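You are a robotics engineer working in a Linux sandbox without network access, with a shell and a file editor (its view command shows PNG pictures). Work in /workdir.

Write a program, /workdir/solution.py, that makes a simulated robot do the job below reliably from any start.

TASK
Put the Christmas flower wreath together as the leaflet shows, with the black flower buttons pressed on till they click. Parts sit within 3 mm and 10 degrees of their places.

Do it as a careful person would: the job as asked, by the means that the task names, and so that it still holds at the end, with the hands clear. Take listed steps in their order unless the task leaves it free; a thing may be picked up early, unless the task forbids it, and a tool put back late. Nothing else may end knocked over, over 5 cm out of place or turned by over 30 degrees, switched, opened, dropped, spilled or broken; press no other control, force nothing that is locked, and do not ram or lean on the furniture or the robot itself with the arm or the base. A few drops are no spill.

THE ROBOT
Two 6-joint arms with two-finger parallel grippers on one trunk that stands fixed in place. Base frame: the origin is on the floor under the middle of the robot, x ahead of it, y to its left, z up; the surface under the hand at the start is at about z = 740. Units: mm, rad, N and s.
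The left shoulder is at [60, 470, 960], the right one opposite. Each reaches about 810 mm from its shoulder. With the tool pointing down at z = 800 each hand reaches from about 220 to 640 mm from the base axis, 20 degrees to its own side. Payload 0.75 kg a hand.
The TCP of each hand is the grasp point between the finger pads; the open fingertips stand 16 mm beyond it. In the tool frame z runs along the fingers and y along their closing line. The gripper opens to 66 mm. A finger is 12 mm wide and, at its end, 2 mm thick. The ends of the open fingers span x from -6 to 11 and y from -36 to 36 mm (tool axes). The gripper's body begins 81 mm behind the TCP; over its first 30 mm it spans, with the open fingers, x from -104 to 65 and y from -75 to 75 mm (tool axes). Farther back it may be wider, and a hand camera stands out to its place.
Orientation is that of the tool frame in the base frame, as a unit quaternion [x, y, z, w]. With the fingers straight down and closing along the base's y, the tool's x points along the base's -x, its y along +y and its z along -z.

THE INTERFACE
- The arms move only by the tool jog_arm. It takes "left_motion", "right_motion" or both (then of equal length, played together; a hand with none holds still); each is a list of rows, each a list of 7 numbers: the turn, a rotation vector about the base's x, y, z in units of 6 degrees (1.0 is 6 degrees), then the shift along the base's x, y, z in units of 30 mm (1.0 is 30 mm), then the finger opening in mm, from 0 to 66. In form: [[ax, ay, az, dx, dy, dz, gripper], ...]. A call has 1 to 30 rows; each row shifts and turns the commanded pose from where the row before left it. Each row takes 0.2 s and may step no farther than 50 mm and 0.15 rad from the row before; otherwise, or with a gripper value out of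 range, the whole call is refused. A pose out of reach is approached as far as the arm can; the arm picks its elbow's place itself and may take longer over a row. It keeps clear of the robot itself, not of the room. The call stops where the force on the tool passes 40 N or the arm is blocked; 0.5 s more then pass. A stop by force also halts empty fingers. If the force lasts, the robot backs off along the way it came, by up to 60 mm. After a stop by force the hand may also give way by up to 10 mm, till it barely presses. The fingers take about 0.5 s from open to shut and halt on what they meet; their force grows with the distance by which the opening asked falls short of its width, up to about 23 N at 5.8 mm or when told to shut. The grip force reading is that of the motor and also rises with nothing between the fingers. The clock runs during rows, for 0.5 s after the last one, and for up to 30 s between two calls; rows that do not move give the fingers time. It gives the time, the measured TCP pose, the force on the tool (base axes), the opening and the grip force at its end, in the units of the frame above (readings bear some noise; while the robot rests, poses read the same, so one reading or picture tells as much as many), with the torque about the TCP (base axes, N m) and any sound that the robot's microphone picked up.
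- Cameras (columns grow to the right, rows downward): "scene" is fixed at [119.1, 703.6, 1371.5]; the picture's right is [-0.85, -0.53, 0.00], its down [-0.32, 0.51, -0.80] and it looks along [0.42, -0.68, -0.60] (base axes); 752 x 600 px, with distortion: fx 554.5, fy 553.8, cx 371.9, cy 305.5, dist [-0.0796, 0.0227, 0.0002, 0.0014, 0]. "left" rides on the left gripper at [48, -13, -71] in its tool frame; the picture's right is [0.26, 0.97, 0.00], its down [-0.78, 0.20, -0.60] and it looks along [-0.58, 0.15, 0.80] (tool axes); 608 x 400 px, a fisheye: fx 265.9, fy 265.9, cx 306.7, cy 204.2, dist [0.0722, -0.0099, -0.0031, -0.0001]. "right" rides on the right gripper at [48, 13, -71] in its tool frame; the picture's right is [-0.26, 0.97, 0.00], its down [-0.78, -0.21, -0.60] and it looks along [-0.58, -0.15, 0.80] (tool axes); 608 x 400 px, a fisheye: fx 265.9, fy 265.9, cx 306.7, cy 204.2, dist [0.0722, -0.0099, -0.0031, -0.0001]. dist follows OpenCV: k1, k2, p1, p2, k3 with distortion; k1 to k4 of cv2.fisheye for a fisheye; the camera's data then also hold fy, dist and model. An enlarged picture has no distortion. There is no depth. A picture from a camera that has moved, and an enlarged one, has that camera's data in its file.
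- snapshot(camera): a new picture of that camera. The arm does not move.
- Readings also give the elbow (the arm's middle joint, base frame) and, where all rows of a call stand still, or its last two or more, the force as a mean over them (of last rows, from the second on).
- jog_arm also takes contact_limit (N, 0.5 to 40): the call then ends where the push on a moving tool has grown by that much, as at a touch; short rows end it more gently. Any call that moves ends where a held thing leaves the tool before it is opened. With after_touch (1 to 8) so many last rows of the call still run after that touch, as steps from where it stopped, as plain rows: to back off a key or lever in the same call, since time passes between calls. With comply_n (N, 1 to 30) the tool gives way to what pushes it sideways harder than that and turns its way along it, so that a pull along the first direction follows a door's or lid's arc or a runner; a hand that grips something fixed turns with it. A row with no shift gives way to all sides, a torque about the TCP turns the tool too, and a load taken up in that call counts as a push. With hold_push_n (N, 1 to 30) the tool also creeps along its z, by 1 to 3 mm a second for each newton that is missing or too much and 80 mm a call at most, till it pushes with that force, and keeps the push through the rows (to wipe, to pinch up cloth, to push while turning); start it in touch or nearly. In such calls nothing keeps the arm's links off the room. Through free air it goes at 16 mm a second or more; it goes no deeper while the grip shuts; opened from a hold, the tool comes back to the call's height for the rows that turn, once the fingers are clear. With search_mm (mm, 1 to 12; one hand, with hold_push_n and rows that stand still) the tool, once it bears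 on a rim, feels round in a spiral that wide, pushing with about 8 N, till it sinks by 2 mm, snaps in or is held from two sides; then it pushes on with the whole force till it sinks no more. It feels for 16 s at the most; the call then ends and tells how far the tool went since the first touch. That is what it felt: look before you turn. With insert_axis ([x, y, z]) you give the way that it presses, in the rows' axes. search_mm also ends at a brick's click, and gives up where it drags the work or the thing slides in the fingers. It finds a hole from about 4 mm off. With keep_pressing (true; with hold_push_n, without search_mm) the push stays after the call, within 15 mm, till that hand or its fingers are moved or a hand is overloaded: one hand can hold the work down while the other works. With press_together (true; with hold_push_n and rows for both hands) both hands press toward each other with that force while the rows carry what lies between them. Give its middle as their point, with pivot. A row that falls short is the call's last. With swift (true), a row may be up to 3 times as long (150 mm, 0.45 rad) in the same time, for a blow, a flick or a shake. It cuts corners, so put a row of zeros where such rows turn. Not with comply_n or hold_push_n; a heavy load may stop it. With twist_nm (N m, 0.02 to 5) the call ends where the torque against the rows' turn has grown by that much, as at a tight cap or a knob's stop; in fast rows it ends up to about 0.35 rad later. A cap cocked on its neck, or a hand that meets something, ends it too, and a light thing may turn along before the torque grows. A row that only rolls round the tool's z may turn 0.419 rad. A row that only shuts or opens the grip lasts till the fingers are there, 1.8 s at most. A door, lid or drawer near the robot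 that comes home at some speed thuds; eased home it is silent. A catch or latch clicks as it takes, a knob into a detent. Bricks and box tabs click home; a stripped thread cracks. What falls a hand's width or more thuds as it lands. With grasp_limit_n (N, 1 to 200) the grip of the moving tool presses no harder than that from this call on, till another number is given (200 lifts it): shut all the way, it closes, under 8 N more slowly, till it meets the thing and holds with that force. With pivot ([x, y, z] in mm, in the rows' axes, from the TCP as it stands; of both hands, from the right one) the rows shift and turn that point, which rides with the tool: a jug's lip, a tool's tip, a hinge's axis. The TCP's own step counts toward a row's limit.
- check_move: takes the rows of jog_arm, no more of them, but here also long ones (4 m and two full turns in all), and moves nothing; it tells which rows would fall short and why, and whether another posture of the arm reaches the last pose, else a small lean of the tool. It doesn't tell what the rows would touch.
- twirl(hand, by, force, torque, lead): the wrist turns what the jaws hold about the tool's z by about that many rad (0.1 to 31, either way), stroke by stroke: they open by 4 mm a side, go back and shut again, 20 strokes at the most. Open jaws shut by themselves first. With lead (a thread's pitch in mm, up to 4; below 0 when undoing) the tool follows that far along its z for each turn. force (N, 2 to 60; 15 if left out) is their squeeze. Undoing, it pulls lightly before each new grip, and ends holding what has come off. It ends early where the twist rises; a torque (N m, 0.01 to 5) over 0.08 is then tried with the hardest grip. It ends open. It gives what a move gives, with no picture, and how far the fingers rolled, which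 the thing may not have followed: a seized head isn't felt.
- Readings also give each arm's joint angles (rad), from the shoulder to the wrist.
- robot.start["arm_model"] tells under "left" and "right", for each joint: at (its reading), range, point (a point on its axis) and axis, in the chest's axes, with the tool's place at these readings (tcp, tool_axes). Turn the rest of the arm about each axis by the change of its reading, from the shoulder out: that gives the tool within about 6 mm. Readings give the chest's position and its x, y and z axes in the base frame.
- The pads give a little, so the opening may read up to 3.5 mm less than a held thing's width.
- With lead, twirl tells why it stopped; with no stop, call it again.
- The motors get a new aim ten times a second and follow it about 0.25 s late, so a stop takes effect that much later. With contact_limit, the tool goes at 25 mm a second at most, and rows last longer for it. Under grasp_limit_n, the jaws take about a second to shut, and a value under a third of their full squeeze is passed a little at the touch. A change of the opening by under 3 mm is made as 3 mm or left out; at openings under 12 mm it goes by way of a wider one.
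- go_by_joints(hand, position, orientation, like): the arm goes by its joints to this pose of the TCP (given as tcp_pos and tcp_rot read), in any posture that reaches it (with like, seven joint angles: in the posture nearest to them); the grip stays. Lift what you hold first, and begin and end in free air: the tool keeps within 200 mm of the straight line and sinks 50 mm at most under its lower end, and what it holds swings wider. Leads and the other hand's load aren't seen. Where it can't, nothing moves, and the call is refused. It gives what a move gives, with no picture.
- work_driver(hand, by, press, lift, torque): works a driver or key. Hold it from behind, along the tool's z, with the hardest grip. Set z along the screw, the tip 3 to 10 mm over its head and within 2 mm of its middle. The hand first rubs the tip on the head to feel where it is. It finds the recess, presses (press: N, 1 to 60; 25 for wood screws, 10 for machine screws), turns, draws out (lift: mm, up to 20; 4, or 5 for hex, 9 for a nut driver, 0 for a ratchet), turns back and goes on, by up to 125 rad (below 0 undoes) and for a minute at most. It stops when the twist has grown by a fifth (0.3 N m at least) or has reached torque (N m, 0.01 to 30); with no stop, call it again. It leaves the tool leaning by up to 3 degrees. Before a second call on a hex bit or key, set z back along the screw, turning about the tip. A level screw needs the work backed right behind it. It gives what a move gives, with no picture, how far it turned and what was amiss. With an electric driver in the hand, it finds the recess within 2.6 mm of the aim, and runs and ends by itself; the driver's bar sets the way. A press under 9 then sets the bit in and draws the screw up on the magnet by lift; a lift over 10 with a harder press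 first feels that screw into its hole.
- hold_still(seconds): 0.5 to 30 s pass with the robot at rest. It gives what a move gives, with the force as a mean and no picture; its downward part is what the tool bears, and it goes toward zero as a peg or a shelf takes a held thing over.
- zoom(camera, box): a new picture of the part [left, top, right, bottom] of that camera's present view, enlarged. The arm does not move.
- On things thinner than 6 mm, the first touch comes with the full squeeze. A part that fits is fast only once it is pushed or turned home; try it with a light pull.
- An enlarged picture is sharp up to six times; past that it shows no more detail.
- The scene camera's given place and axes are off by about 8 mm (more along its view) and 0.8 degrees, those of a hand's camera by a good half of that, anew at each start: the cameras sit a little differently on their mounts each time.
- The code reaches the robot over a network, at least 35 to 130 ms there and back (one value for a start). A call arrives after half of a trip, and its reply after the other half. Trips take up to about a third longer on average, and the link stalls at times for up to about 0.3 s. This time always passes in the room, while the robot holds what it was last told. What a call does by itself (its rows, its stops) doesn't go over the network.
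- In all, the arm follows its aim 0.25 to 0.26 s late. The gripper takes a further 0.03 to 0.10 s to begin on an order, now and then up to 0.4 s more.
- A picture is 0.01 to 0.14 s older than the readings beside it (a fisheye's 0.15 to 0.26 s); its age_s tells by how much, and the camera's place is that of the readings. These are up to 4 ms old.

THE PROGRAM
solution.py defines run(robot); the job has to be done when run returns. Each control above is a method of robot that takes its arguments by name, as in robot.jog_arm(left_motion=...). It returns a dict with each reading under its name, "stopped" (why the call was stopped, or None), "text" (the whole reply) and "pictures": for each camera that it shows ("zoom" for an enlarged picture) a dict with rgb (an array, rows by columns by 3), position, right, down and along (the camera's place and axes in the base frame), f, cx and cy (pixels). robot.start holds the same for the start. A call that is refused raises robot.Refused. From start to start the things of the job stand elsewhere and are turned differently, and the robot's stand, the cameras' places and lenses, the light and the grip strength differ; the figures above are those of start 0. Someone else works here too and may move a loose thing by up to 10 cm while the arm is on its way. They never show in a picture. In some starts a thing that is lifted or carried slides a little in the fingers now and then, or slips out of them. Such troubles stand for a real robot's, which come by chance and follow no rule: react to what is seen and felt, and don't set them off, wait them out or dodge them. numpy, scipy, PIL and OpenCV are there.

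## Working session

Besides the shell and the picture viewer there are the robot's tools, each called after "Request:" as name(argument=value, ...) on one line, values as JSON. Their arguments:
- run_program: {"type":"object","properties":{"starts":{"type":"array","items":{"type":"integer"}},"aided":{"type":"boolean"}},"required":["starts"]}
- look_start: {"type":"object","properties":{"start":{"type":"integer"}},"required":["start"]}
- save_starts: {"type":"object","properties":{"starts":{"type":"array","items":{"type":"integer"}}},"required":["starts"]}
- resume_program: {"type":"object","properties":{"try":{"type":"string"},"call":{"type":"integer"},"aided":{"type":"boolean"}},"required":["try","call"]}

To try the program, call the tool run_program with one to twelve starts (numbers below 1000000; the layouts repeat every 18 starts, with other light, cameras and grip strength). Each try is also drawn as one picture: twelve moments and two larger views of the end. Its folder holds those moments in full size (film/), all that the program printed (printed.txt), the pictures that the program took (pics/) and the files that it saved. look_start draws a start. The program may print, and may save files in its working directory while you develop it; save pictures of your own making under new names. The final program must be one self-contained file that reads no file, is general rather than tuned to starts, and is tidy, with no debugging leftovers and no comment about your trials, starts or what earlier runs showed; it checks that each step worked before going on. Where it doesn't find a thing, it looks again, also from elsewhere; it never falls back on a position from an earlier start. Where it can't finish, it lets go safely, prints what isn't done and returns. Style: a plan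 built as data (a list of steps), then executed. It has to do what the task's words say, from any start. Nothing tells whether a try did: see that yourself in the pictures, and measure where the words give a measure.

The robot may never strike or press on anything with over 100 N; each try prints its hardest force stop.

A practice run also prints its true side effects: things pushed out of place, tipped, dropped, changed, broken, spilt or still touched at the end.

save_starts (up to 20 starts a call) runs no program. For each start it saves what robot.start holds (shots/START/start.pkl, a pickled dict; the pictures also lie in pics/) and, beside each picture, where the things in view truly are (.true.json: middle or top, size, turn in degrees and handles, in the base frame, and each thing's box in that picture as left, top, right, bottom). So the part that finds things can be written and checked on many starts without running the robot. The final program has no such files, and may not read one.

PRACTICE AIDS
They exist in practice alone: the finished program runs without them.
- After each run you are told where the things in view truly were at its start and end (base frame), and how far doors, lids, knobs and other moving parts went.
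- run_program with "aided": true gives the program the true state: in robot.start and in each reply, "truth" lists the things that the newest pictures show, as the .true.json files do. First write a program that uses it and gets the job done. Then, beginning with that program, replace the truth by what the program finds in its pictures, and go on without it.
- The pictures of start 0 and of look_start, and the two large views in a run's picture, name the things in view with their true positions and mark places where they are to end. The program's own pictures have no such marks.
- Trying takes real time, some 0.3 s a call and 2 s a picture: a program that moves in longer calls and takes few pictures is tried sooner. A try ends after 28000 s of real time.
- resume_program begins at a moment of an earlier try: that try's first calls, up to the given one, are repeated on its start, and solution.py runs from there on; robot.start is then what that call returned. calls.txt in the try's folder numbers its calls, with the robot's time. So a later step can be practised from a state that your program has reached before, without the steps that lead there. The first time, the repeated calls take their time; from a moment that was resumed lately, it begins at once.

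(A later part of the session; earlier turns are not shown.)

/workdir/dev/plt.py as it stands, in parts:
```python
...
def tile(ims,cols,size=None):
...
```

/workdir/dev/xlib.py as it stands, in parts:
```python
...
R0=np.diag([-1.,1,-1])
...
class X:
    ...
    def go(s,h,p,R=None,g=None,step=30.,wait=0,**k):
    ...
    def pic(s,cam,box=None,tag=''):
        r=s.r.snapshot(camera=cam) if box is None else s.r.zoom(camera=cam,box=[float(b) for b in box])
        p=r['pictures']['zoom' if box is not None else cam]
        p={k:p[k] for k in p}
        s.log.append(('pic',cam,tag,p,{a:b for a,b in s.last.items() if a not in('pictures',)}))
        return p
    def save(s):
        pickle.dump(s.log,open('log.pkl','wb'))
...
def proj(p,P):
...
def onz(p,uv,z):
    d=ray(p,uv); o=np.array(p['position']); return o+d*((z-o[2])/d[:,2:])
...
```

Request:
run_program(starts=[0])

```text
start 0: the program ran to its end; ended at 60 s after 73 calls; force stops 0; side effects: none; picture: runs/004_start0/film.png
truly, at the start (base frame, mm): wreath ring middle [527.0, -50.0, 759.0], turned -88.0 degrees; wooden leaf pair middle [363.0, 386.0, 760.0], turned -171.0 degrees; pink wooden flower middle [541.0, 350.0, 760.0], turned 99.0 degrees; holly collar middle [369.0, -314.0, 761.0], turned 131.0 degrees; red battery candle middle [535.0, -248.0, 794.0], turned 101.0 degrees; wooden leaf pair middle [373.0, 323.0, 760.0], turned -171.0 degrees; orange wooden flower middle [455.0, 402.0, 760.0], turned 124.0 degrees; holly collar middle [388.0, -412.0, 761.0], turned 131.0 degrees; red battery candle middle [545.0, -303.0, 794.0], turned 101.0 degrees; wooden leaf pair middle [383.0, 260.0, 760.0], turned -171.0 degrees; teal wooden flower middle [475.0, 275.0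, 760.0], turned 149.0 degrees; holly collar middle [458.0, -297.0, 761.0], turned 131.0 degrees; red battery candle middle [556.0, -358.0, 794.0], turned 101.0 degrees; wooden leaf pair middle [393.0, 196.0, 760.0], turned -171.0 degrees; yellow wooden flower middle [559.0, 222.0, 760.0], turned 174.0 degrees; holly collar middle [476.0, -395.0, 761.0], turned 131.0 degrees
truly, at the end (base frame, mm): wreath ring middle [527.0, -50.0, 759.0], turned -88.0 degrees; wooden leaf pair middle [356.0, 466.0, 760.0], turned -170.0 degrees; pink wooden flower middle [535.0, 434.0, 760.0], turned 100.0 degrees; red battery candle middle [535.0, -248.0, 794.0], turned 101.0 degrees; wooden leaf pair middle [368.0, 403.0, 760.0], turned -170.0 degrees; orange wooden flower middle [448.0, 484.0, 760.0], turned 125.0 degrees; red battery candle middle [545.0, -303.0, 794.0], turned 101.0 degrees; wooden leaf pair middle [379.0, 340.0, 760.0], turned -170.0 degrees; teal wooden flower middle [470.0, 357.0, 760.0], turned 150.0 degrees; holly collar middle [458.0, -297.0, 761.0], turned 131.0 degrees; red battery candle middle [556.0, -358.0, 794.0], turned 101.0 degrees; wooden leaf pair middle [389.0, 277.0, 760.0], turned -170.0 degrees; yellow wooden flower middle [556.0, 307.0, 760.0], turned 125.0 degrees; holly collar middle [476.0, -395.0, 761.0], turned 131.0 degrees; red battery candle middle [566.0, -413.0, 794.0], turned 101.0 degrees; flower button middle [460.0, 419.0, 763.0], turned 100.0 degrees
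.4] err [-5.4  1.8  4.5] rot [-0.4 -0.   0.2] F [-19.7, 6.2, 0.7] gap 66.0 None
left t 18.0 cmd [367.8 288.  807.6] err [-3.9  3.9  0.2] rot [ 0.2  1.1 -0.1] F [11.0, -7.0, -5.4] gap 66.0 None
left t 19.6 cmd [354.8 351.  801.7] err [-3.5  1.2  2.6] rot [-0.3  1.  -0.4] F [9.8, -6.5, -5.6] gap 66.0 None
left t 21.8 cmd [459.8 351.  829.6] err [-5.5  1.7  6.4] rot [-0.8 -0.1  0.1] F [-16.2, 3.0, 0.6] gap 66.0 None
left t 23.8 cmd [480. 200. 900.] err [-5.5  3.9 -8.2] rot [ 0.3  1.7 -0.1] F [-6.5, 5.1, -5.7] gap 66.0 None
left t 25.2 cmd [ 5.244e+02 -5.000e-01  9.608e+02] err [-29.1 120.9 -36.5] rot [-4.4 -6.9 36. ] F [-10.4, 9.6, -1.1] gap 66.0 None
left t 27.2 cmd [551.   32.5 837.4] err [-31.5 118.9 -33.5] rot [-8.3 -9.  34.5] F [9.4, -7.6, 2.3] gap 66.0 None
left t 29.7 cmd [551.  153.2 805.6] err [-30.5 111.4 -29.5] rot [-9.1 18.  30.1] F [15.5, -7.3, 3.7] gap 65.1 None
left t 32.4 cmd [455.  -50.2 838.6] err [-30.1 125.  -33.4] rot [-8.4 -3.5 35.6] F [-15.7, 18.5, 1.6] gap 66.0 None
left t 34.5 cmd [455.   57.2 805.6] err [-32.8 113.5 -32.7] rot [-8.4 18.1 30.5] F [12.1, -10.1, -0.1] gap 65.1 None
left t 36.1 cmd [483.  121.8 811.7] err [-36.8 116.8 -38.1] rot [-8.1 18.9 31.1] F [-0.1, -4.7, -4.1] gap 65.4 None
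left t 38.3 cmd [483.   10.3 828.3] err [-31.  122.7 -30.6] rot [-8.2 -6.3 35. ] F [-16.5, 15.8, 1.7] gap 66.0 None
left t 41.7 cmd [400. 250. 950.] err [-28.7 117.3 -34.9] rot [-4.4 -7.5 35. ] F [11.7, -4.7, -1.0] gap 66.0 None
right t 42.9 cmd [ 400. -300.  940.] err [ 0.6 -1.2 -2.8] rot [-0.3  0.6  0. ] F [10.8, 5.2, 1.5] gap 66.0 None
right t 46.3 cmd [ 401.  -398.5  831.4] err [0.7 1.7 6.6] rot [ 1.1  0.5 -0.4] F [3.4, 2.1, 4.0] gap 66.0 None
right t 49.7 cmd [ 380. -400.  900.] err [ 0.5 -0.1 -3.3] rot [-0.3  0.9  0.8] F [13.1, 3.0, -1.1] gap 66.0 None
right t 51.5 cmd [ 350.8 -310.   809.6] err [ 2.7 -0.9  7.4] rot [ 0.1 -0.9 -0.1] F [2.8, 1.6, 5.8] gap 66.0 None
right t 53.4 cmd [ 422.5 -261.   848.7] err [-2.6 -4.6  0.8] rot [-0.2 -0.3  0.2] F [-10.0, -7.7, 0.2] gap 66.0 None
right t 55.0 cmd [ 400. -300.  940.] err [ -3.1  -1.1 -11.9] rot [-1.   0.9  0.2] F [-1.5, -0.9, -7.0] gap 66.0 None
right t 57.0 cmd [ 500. -150.  940.] err [-2.1 -4.6 -3. ] rot [-0.3 -0.3  0.2] F [-18.3, -13.8, -4.4] gap 66.0 None
right t 58.7 cmd [ 583.7 -177.8  884.8] err [-3.3 -2.4 -2.6] rot [-0.5  0.4  0.2] F [-19.9, -12.1, -0.9] gap 66.0 None
right t 60.0 cmd [616.9 -87.1 968.9] err [-23.9 -65.6 -64.2] rot [-0.4  0.1 -0.1] F [-9.5, -7.2, -0.1] gap 66.0 None
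```

```bash
cd /workdir; d=$(ls -d runs/* | tail -1); echo $d; cat > dev/sheet.py <<'EOF'
import sys,pickle,cv2,numpy as np
sys.path.insert(0,'/workdir/dev'); import plt
log=[e for e in pickle.load(open(sys.argv[1]+'/log.pkl','rb')) if e[0]=='pic']
ims=[]
for i,e in enumerate(log):
    if e[2].endswith('_full'): continue
    im=e[3]['rgb'][:,:,::-1].copy(); cv2.putText(im,f"{i} {e[2]} f{e[3]['f']:.0f}",(5,25),0,0.7,(0,0,255),2); ims.append(im)
for k in range(0,len(ims),9): cv2.imwrite(f'/workdir/pics/s{k//9}.png',plt.tile(ims[k:k+9],3))
print(len(ims))
EOF
python3 dev/sheet.py $d
```

```text
runs/004_start0
26
```

```bash
cd /workdir; cat runs/004_start0/printed.txt | head -14; python3 - <<'EOF'
import pickle
log=[e for e in pickle.load(open('runs/004_start0/log.pkl','rb')) if e[0]=='jog']
for e in log:
    t=e[4]['text'].split('\n')
    print(e[4]['time_s'],[k for k in e[4] if not k.startswith(('left_','right_','chest'))], [l for l in t if not l.startswith(('left_','right_','chest','time'))])
EOF
```

```text
left t 2.8 cmd [420. 260. 900.] err [-1.1 -0.8  9.9] rot [-0.6 -0.3  0.1] F [3.6, -3.1, 4.7] gap 66.0 None
left t 4.4 cmd [394.3 275.  829.4] err [-5.   2.3  6.7] rot [-0.4 -0.2  0.1] F [-13.9, 7.0, 1.2] gap 66.0 None
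left t 8.0 cmd [375.4 225.  819. ] err [-3.3  5.3 -3.1] rot [ 1.9  0.8 -0. ] F [11.6, -8.6, -5.1] gap 66.0 None
left t 9.9 cmd [386.9 152.1 807.6] err [-1.9  5.3  5. ] rot [ 1.  -0.3 -0.2] F [-12.2, 14.0, 1.3] gap 66.0 None
left t 13.8 cmd [443.  288.  831.6] err [-6.5  3.  -8.5] rot [-0.2  1.5 -0.1] F [4.6, -2.8, -6.6] gap 66.0 None
left t 15.6 cmd [488.5 288.  829.4] err [-5.4  1.8  4.5] rot [-0.4 -0.   0.2] F [-19.7, 6.2, 0.7] gap 66.0 None
left t 18.0 cmd [367.8 288.  807.6] err [-3.9  3.9  0.2] rot [ 0.2  1.1 -0.1] F [11.0, -7.0, -5.4] gap 66.0 None
left t 19.6 cmd [354.8 351.  801.7] err [-3.5  1.2  2.6] rot [-0.3  1.  -0.4] F [9.8, -6.5, -5.6] gap 66.0 None
left t 21.8 cmd [459.8 351.  829.6] err [-5.5  1.7  6.4] rot [-0.8 -0.1  0.1] F [-16.2, 3.0, 0.6] gap 66.0 None
left t 23.8 cmd [480. 200. 900.] err [-5.5  3.9 -8.2] rot [ 0.3  1.7 -0.1] F [-6.5, 5.1, -5.7] gap 66.0 None
left t 25.2 cmd [ 5.244e+02 -5.000e-01  9.608e+02] err [-29.1 120.9 -36.5] rot [-4.4 -6.9 36. ] F [-10.4, 9.6, -1.1] gap 66.0 None
left t 27.2 cmd [551.   32.5 837.4] err [-31.5 118.9 -33.5] rot [-8.3 -9.  34.5] F [9.4, -7.6, 2.3] gap 66.0 None
left t 29.7 cmd [551.  153.2 805.6] err [-30.5 111.4 -29.5] rot [-9.1 18.  30.1] F [15.5, -7.3, 3.7] gap 65.1 None
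left t 32.4 cmd [455.  -50.2 838.6] err [-30.1 125.  -33.4] rot [-8.4 -3.5 35.6] F [-15.7, 18.5, 1.6] gap 66.0 None
2.8 ['stopped', 'text', 'time_s', "left joints allow a turn about the tool's z of"] ["left joints allow a turn about the tool's z of: [3.491, -2.443]"]
4.4 ['stopped', 'text', 'time_s', "left joints allow a turn about the tool's z of"] ["left joints allow a turn about the tool's z of: [3.491, -2.443]"]
8.0 ['stopped', 'text', 'time_s', "left joints allow a turn about the tool's z of"] ["left joints allow a turn about the tool's z of: [5.411, -0.698]"]
9.9 ['stopped', 'text', 'time_s', "left joints allow a turn about the tool's z of"] ["left joints allow a turn about the tool's z of: [5.585, -0.349]"]
13.8 ['stopped', 'text', 'time_s', "left joints allow a turn about the tool's z of"] ["left joints allow a turn about the tool's z of: [3.491, -2.618]"]
15.6 ['stopped', 'text', 'time_s', "left joints allow a turn about the tool's z of"] ["left joints allow a turn about the tool's z of: [3.316, -2.618]"]
18.0 ['stopped', 'text', 'time_s', "left joints allow a turn about the tool's z of"] ["left joints allow a turn about the tool's z of: [4.189, -1.92]"]
19.6 ['stopped', 'text', 'time_s', "left joints allow a turn about the tool's z of"] ["left joints allow a turn about the tool's z of: [4.189, -1.92]"]
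21.8 ['stopped', 'text', 'time_s', "left joints allow a turn about the tool's z of"] ["left joints allow a turn about the tool's z of: [3.142, -2.793]"]
23.8 ['stopped', 'text', 'time_s', "left joints allow a turn about the tool's z of"] ["left joints allow a turn about the tool's z of: [3.491, -2.443]"]
25.2 ['stopped', 'text', 'time_s', 'left hand out of reach, approached as far as the arm can', "left joints allow a turn about the tool's z of"] ['left hand out of reach, approached as far as the arm can: row 4 (row 4: the arm is stretched; short by 8.0 mm and 0.035 rad)', "left joints allow a turn about the tool's z of: [3.316, -2.793]"]
27.2 ['stopped', 'text', 'time_s', "left joints allow a turn about the tool's z of"] ["left joints allow a turn about the tool's z of: [2.618, -3.316]"]
29.7 ['stopped', 'text', 'time_s', "left joints allow a turn about the tool's z of"] ["left joints allow a turn about the tool's z of: [1.745, -4.189]"]
32.4 ['stopped', 'text', 'time_s', "left joints allow a turn about the tool's z of"] ["left joints allow a turn about the tool's z of: [2.967, -3.142]"]
34.5 ['stopped', 'text', 'time_s', "left joints allow a turn about the tool's z of"] ["left joints allow a turn about the tool's z of: [1.92, -4.014]"]
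36.1 ['stopped', 'text', 'time_s', "left joints allow a turn about the tool's z of"] ["left joints allow a turn about the tool's z of: [1.745, -4.189]"]
38.3 ['stopped', 'text', 'time_s', "left joints allow a turn about the tool's z of"] ["left joints allow a turn about the tool's z of: [2.793, -3.142]"]
41.7 ['stopped', 'text', 'time_s', "left joints allow a turn about the tool's z of"] ["left joints allow a turn about the tool's z of: [4.014, -2.094]"]
42.9 ['stopped', 'text', 'time_s', "right joints allow a turn about the tool's z of"] ["right joints allow a turn about the tool's z of: [2.443, -3.491]"]
46.3 ['stopped', 'text', 'time_s', "right joints allow a turn about the tool's z of"] ["right joints allow a turn about the tool's z of: [3.84, -2.094]"]
49.7 ['stopped', 'text', 'time_s', "right joints allow a turn about the tool's z of"] ["right joints allow a turn about the tool's z of: [2.793, -3.142]"]
51.5 ['stopped', 'text', 'time_s', "right joints allow a turn about the tool's z of"] ["right joints allow a turn about the tool's z of: [1.92, -4.189]"]
53.4 ['stopped', 'text', 'time_s', "right joints allow a turn about the tool's z of"] ["right joints allow a turn about the tool's z of: [2.094, -3.84]"]
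55.0 ['stopped', 'text', 'time_s', "right joints allow a turn about the tool's z of"] ["right joints allow a turn about the tool's z of: [2.443, -3.491]"]
57.0 ['stopped', 'text', 'time_s', "right joints allow a turn about the tool's z of"] ["right joints allow a turn about the tool's z of: [2.443, -3.665]"]
58.7 ['stopped', 'text', 'time_s', "right joints allow a turn about the tool's z of"] ["right joints allow a turn about the tool's z of: [2.269, -3.84]"]
60.0 ['stopped', 'text', 'time_s', 'right hand out of reach, approached as far as the arm can', "right joints allow a turn about the tool's z of"] ['right hand out of reach, approached as far as the arm can: row 2 (row 2: the arm is stretched; short by 14.0 mm and 0.0 rad)', "right joints allow a turn about the tool's z of: [2.269, -3.84]"]
```

View /workdir/pics/s0.png

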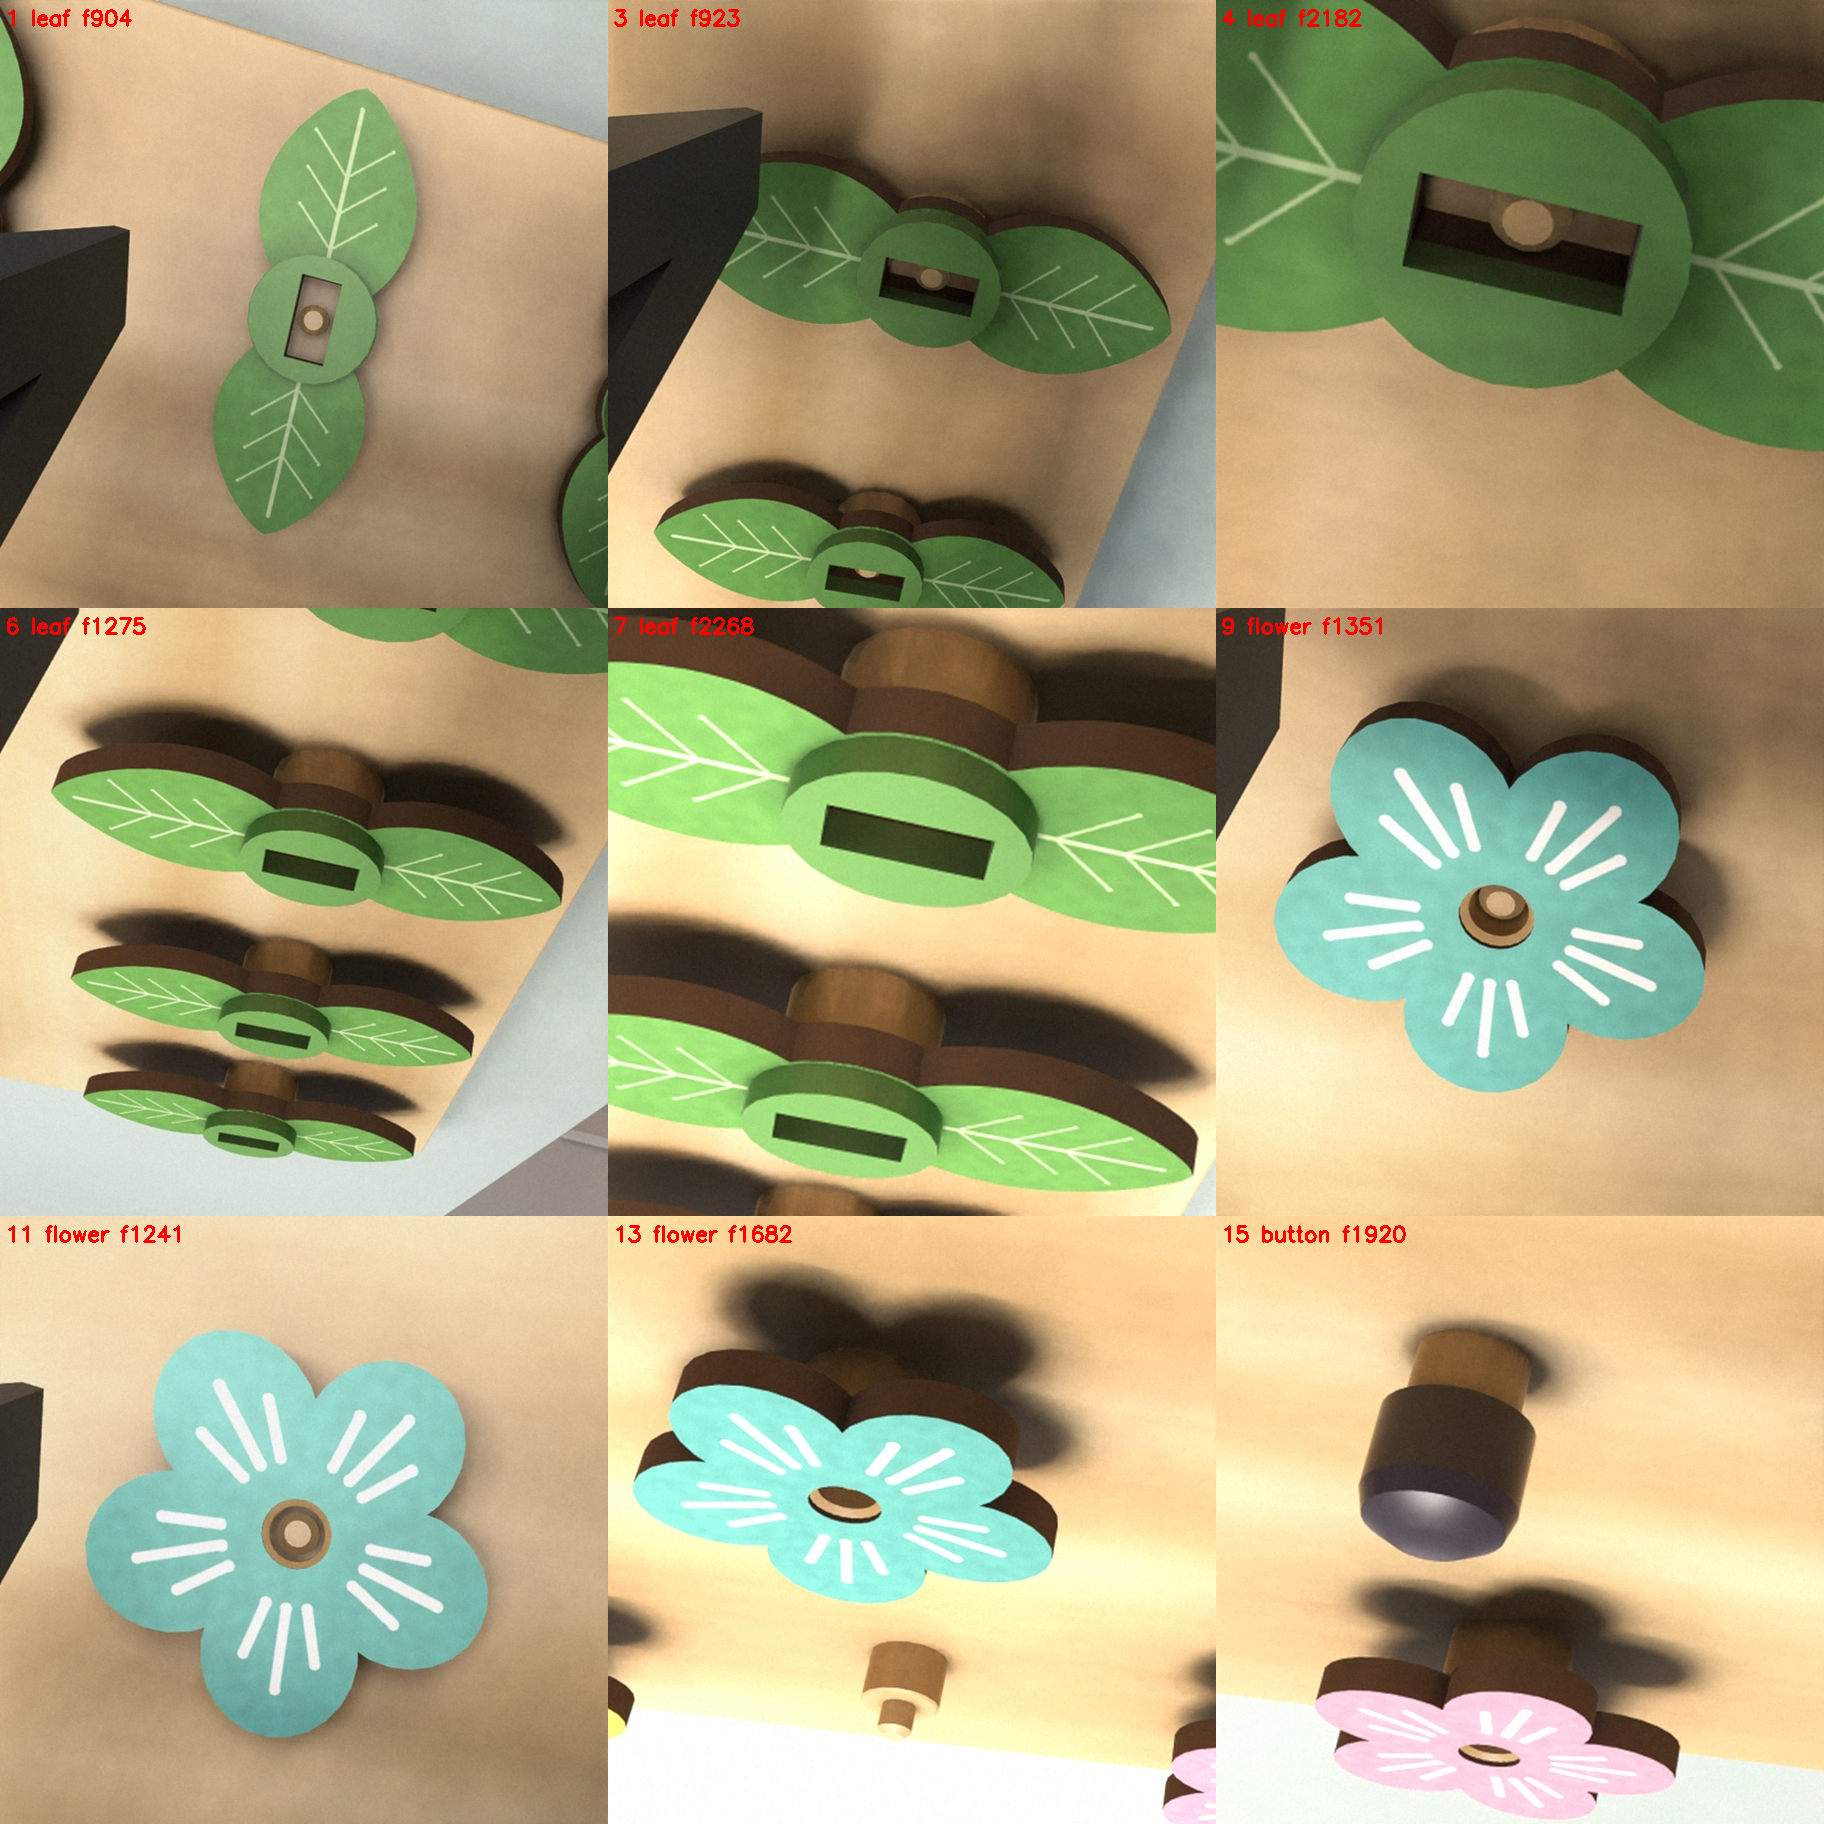

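View /workdir/pics/s2.png

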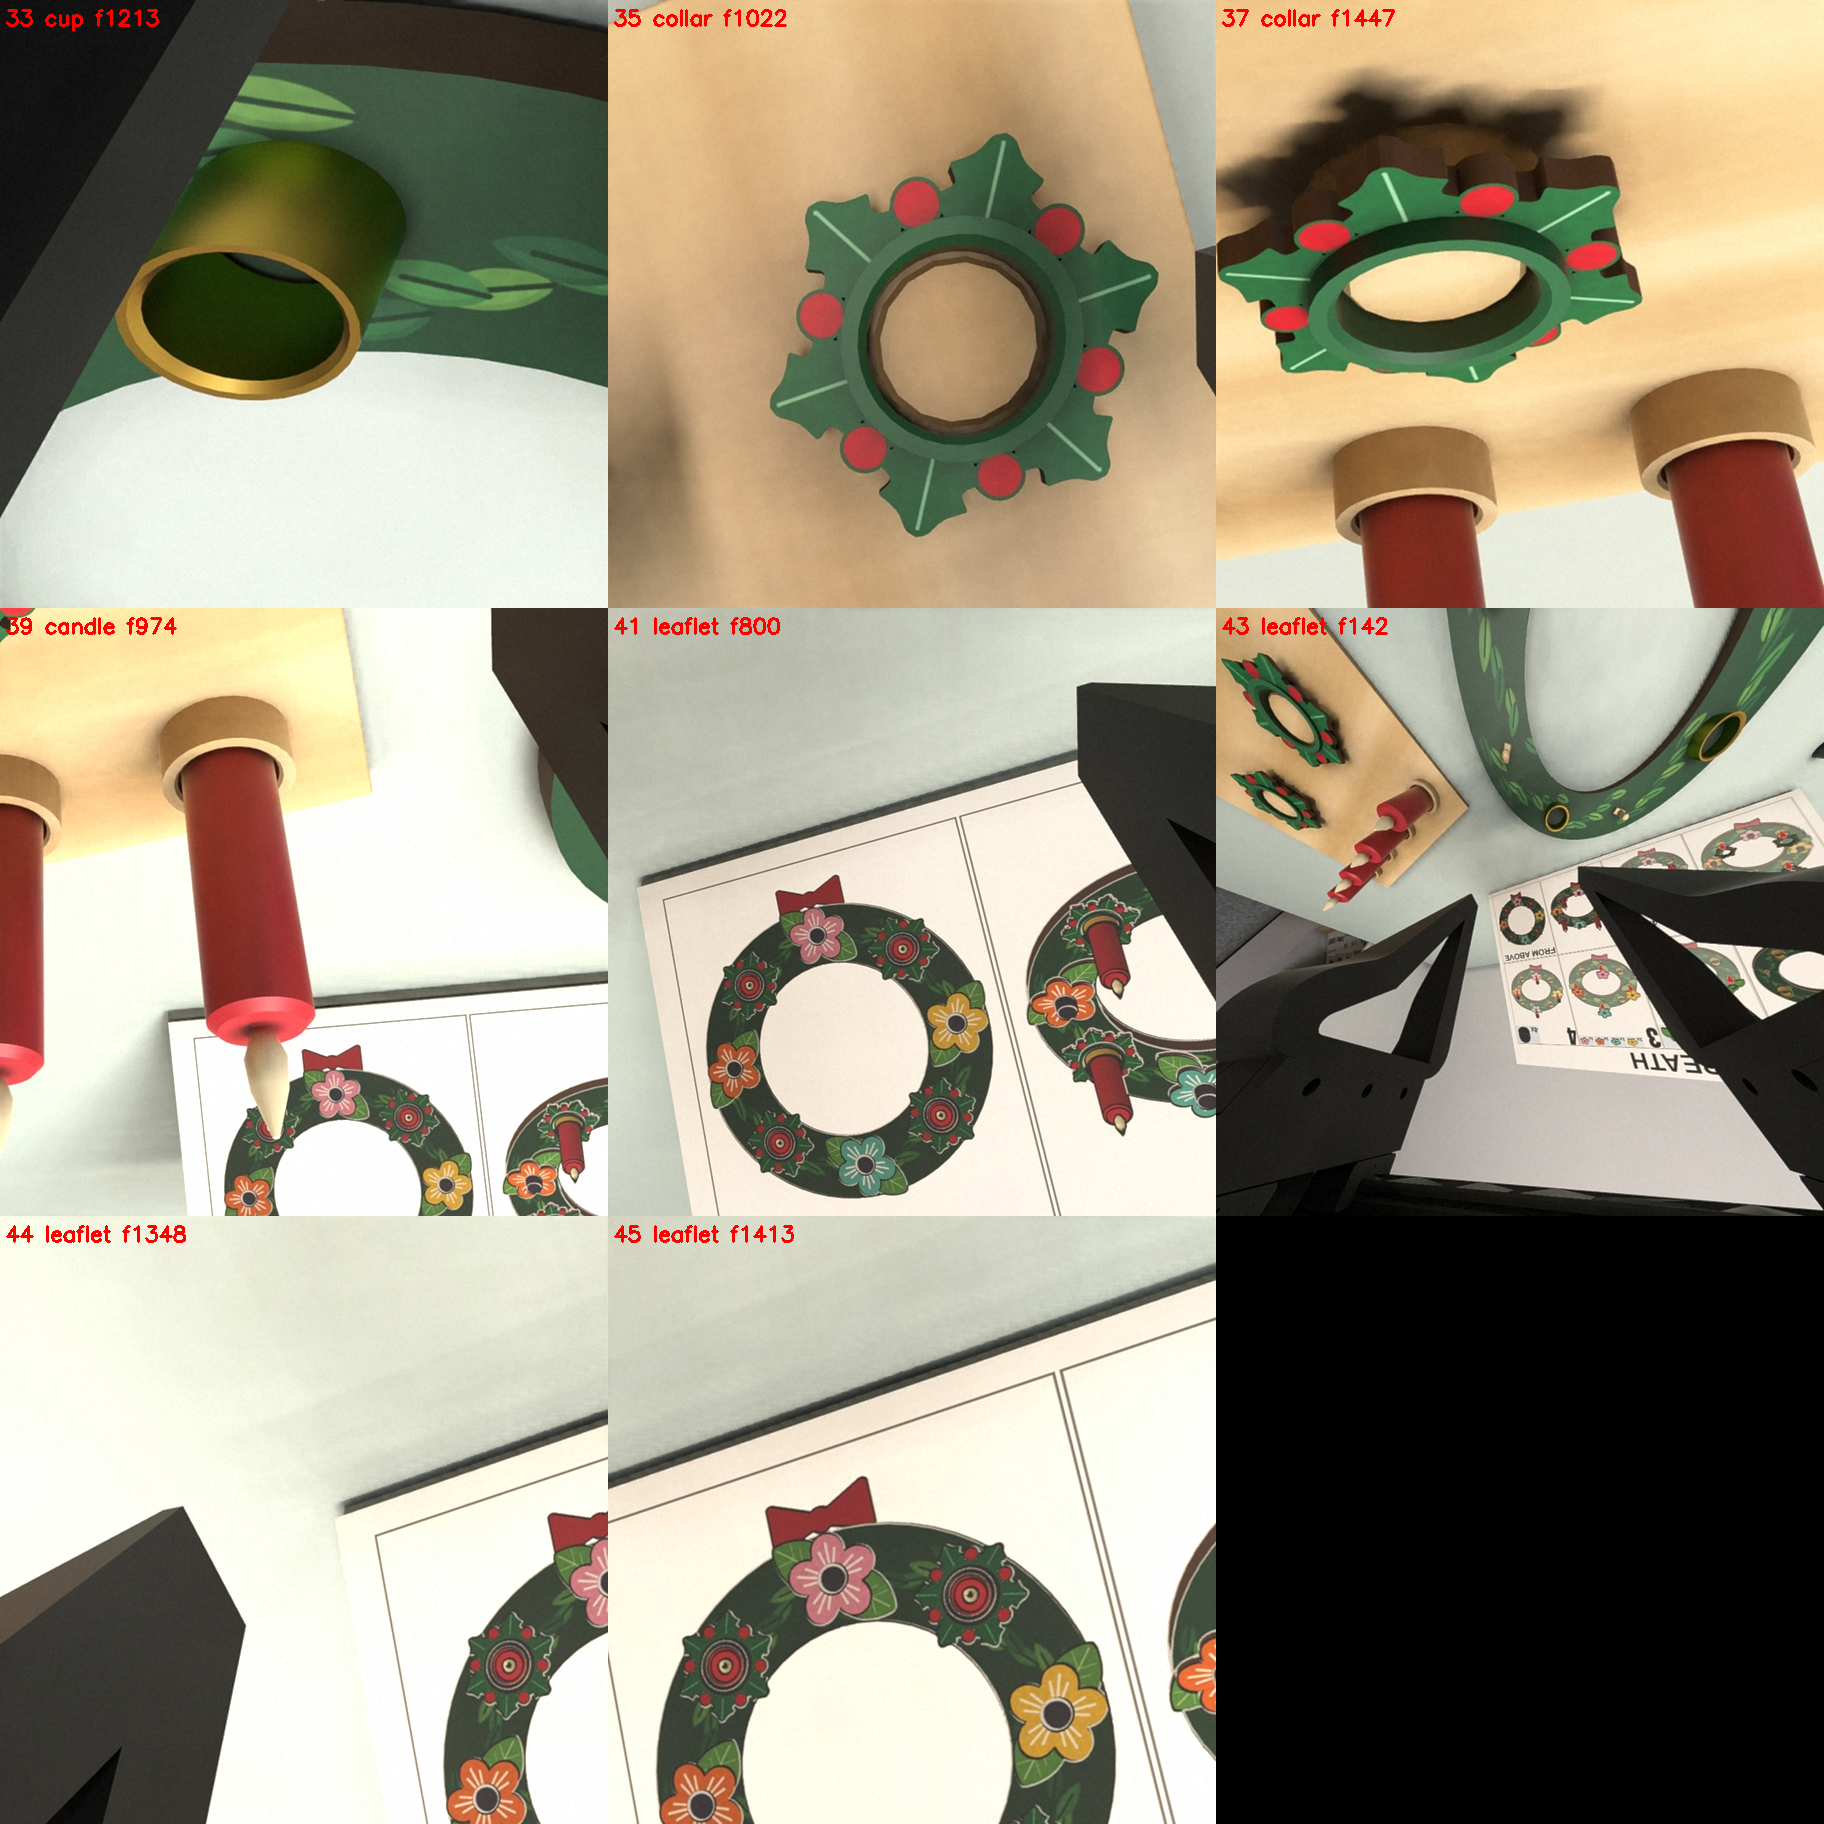

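View /workdir/runs/004_start0/film.png

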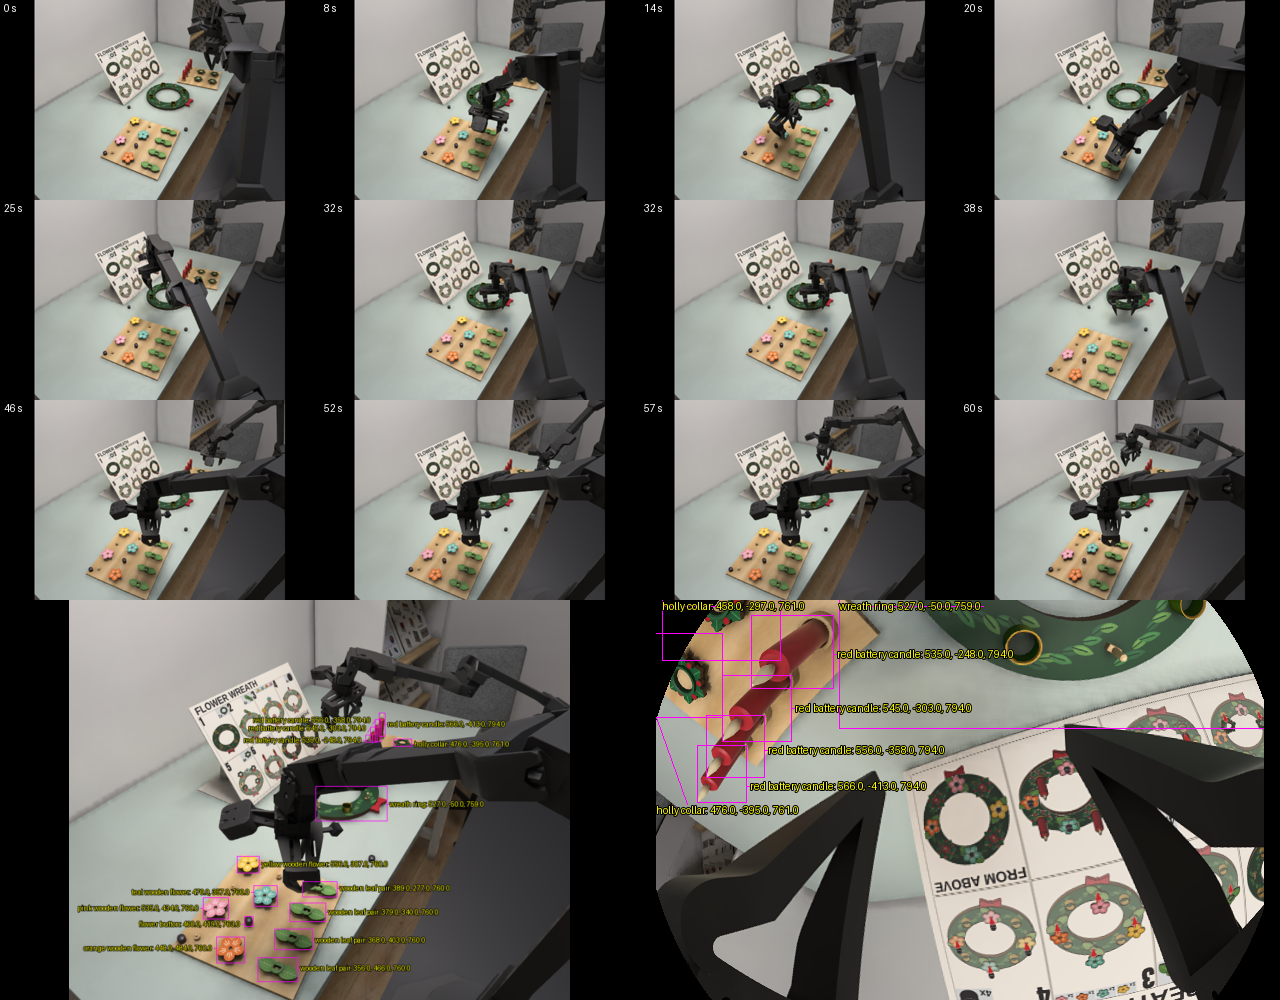

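```bash
cd /workdir; cat > /tmp/c.py <<'EOF'
import sys; sys.path.insert(0,'dev')
from xlib import *
import json, plt
ims=[]
for s in range(18):
    st=pickle.load(open(f'shots/{s}/start.pkl','rb'))
    p=st['pictures']['scene']
    xs=np.arange(950,150,-2.);ys=np.arange(800,-600,-2.)
    X_,Y_=np.meshgrid(xs,ys,indexing='ij')
    uv=proj(p,np.c_[X_.ravel(),Y_.ravel(),np.full(X_.size,744.)]).reshape(len(xs),len(ys),2).astype(np.float32)
    im=cv2.remap(p['rgb'][:,:,::-1],uv[...,0],uv[...,1],cv2.INTER_LINEAR)
    for y in (470,-470): cv2.circle(im,(int((800-y)/2),int((950-60)/2)),585//2,(0,0,255),1,cv2.LINE_AA)
    cv2.putText(im,str(s),(10,30),0,1,(0,0,255),2)
    ims.append(im)
cv2.imwrite('pics/m0.png',plt.tile(ims[:9],3));cv2.imwrite('pics/m1.png',plt.tile(ims[9:],3))
EOF
python3 /tmp/c.py
cat > dev/e3.py <<'EOF'
def run(robot):
    x=X(robot)
    T={t['name']:np.array(t['centre']) for t in robot.start['truth']}
    p=robot.start['pictures']['scene']
    x.go('left',[260,330,1060],R0)
    x.go('right',[260,-330,1060],R0)
    s=x.pic('scene',tag='scene_full')
    def z(c,r,tag):
        uv=proj(s,c)[0]; w=r/np.linalg.norm(c-s['position'])*s['f']
        b=[max(0,uv[0]-w*1.25),max(0,uv[1]-w),min(752,uv[0]+w*1.25),min(600,uv[1]+w)]
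        try: x.pic('scene',b,tag=tag)
        except Exception as e: print(e)
    ring=T.get('wreath ring',np.array([480,30,759]))
    z(ring+[210,-60,70],130,'leaflet')
    teal=T['teal wooden flower']
    g=cv2.cvtColor(s['rgb'],cv2.COLOR_RGB2GRAY)
    bh=cv2.morphologyEx(g,cv2.MORPH_BLACKHAT,np.ones((21,21),np.uint8)).astype(float)/(cv2.morphologyEx(g,cv2.MORPH_CLOSE,np.ones((21,21),np.uint8))+10.)
    sat=s['rgb'].max(2).astype(int)-s['rgb'].min(2)
    m=cv2.morphologyEx(((bh>0.45)&(s['rgb'][...,2].astype(int)>s['rgb'][...,1]-4.)).astype(np.uint8),cv2.MORPH_OPEN,np.ones((3,3),np.uint8))
    n,l,stt,c=cv2.connectedComponentsWithStats(m)
    C=[]
    for i in range(1,n):
        P=onz(s,c[i],750)[0]; k=np.linalg.norm(P-s['position'])/s['f']; a=stt[i,4]*k*k
        if np.linalg.norm(P-teal)<330 and 90<a<420 and max(stt[i,2:4])*k<30 and P[0]>230: C.append((np.linalg.norm(P-teal),P))
    for d,P in sorted(C,key=lambda a:a[0])[:6]:
        print(P.round()); z(P,40,'b %d %d'%(P[0],P[1]))
    x.save()
EOF
cat dev/xlib.py dev/e3.py > solution.py
```

```text
(no output)
```

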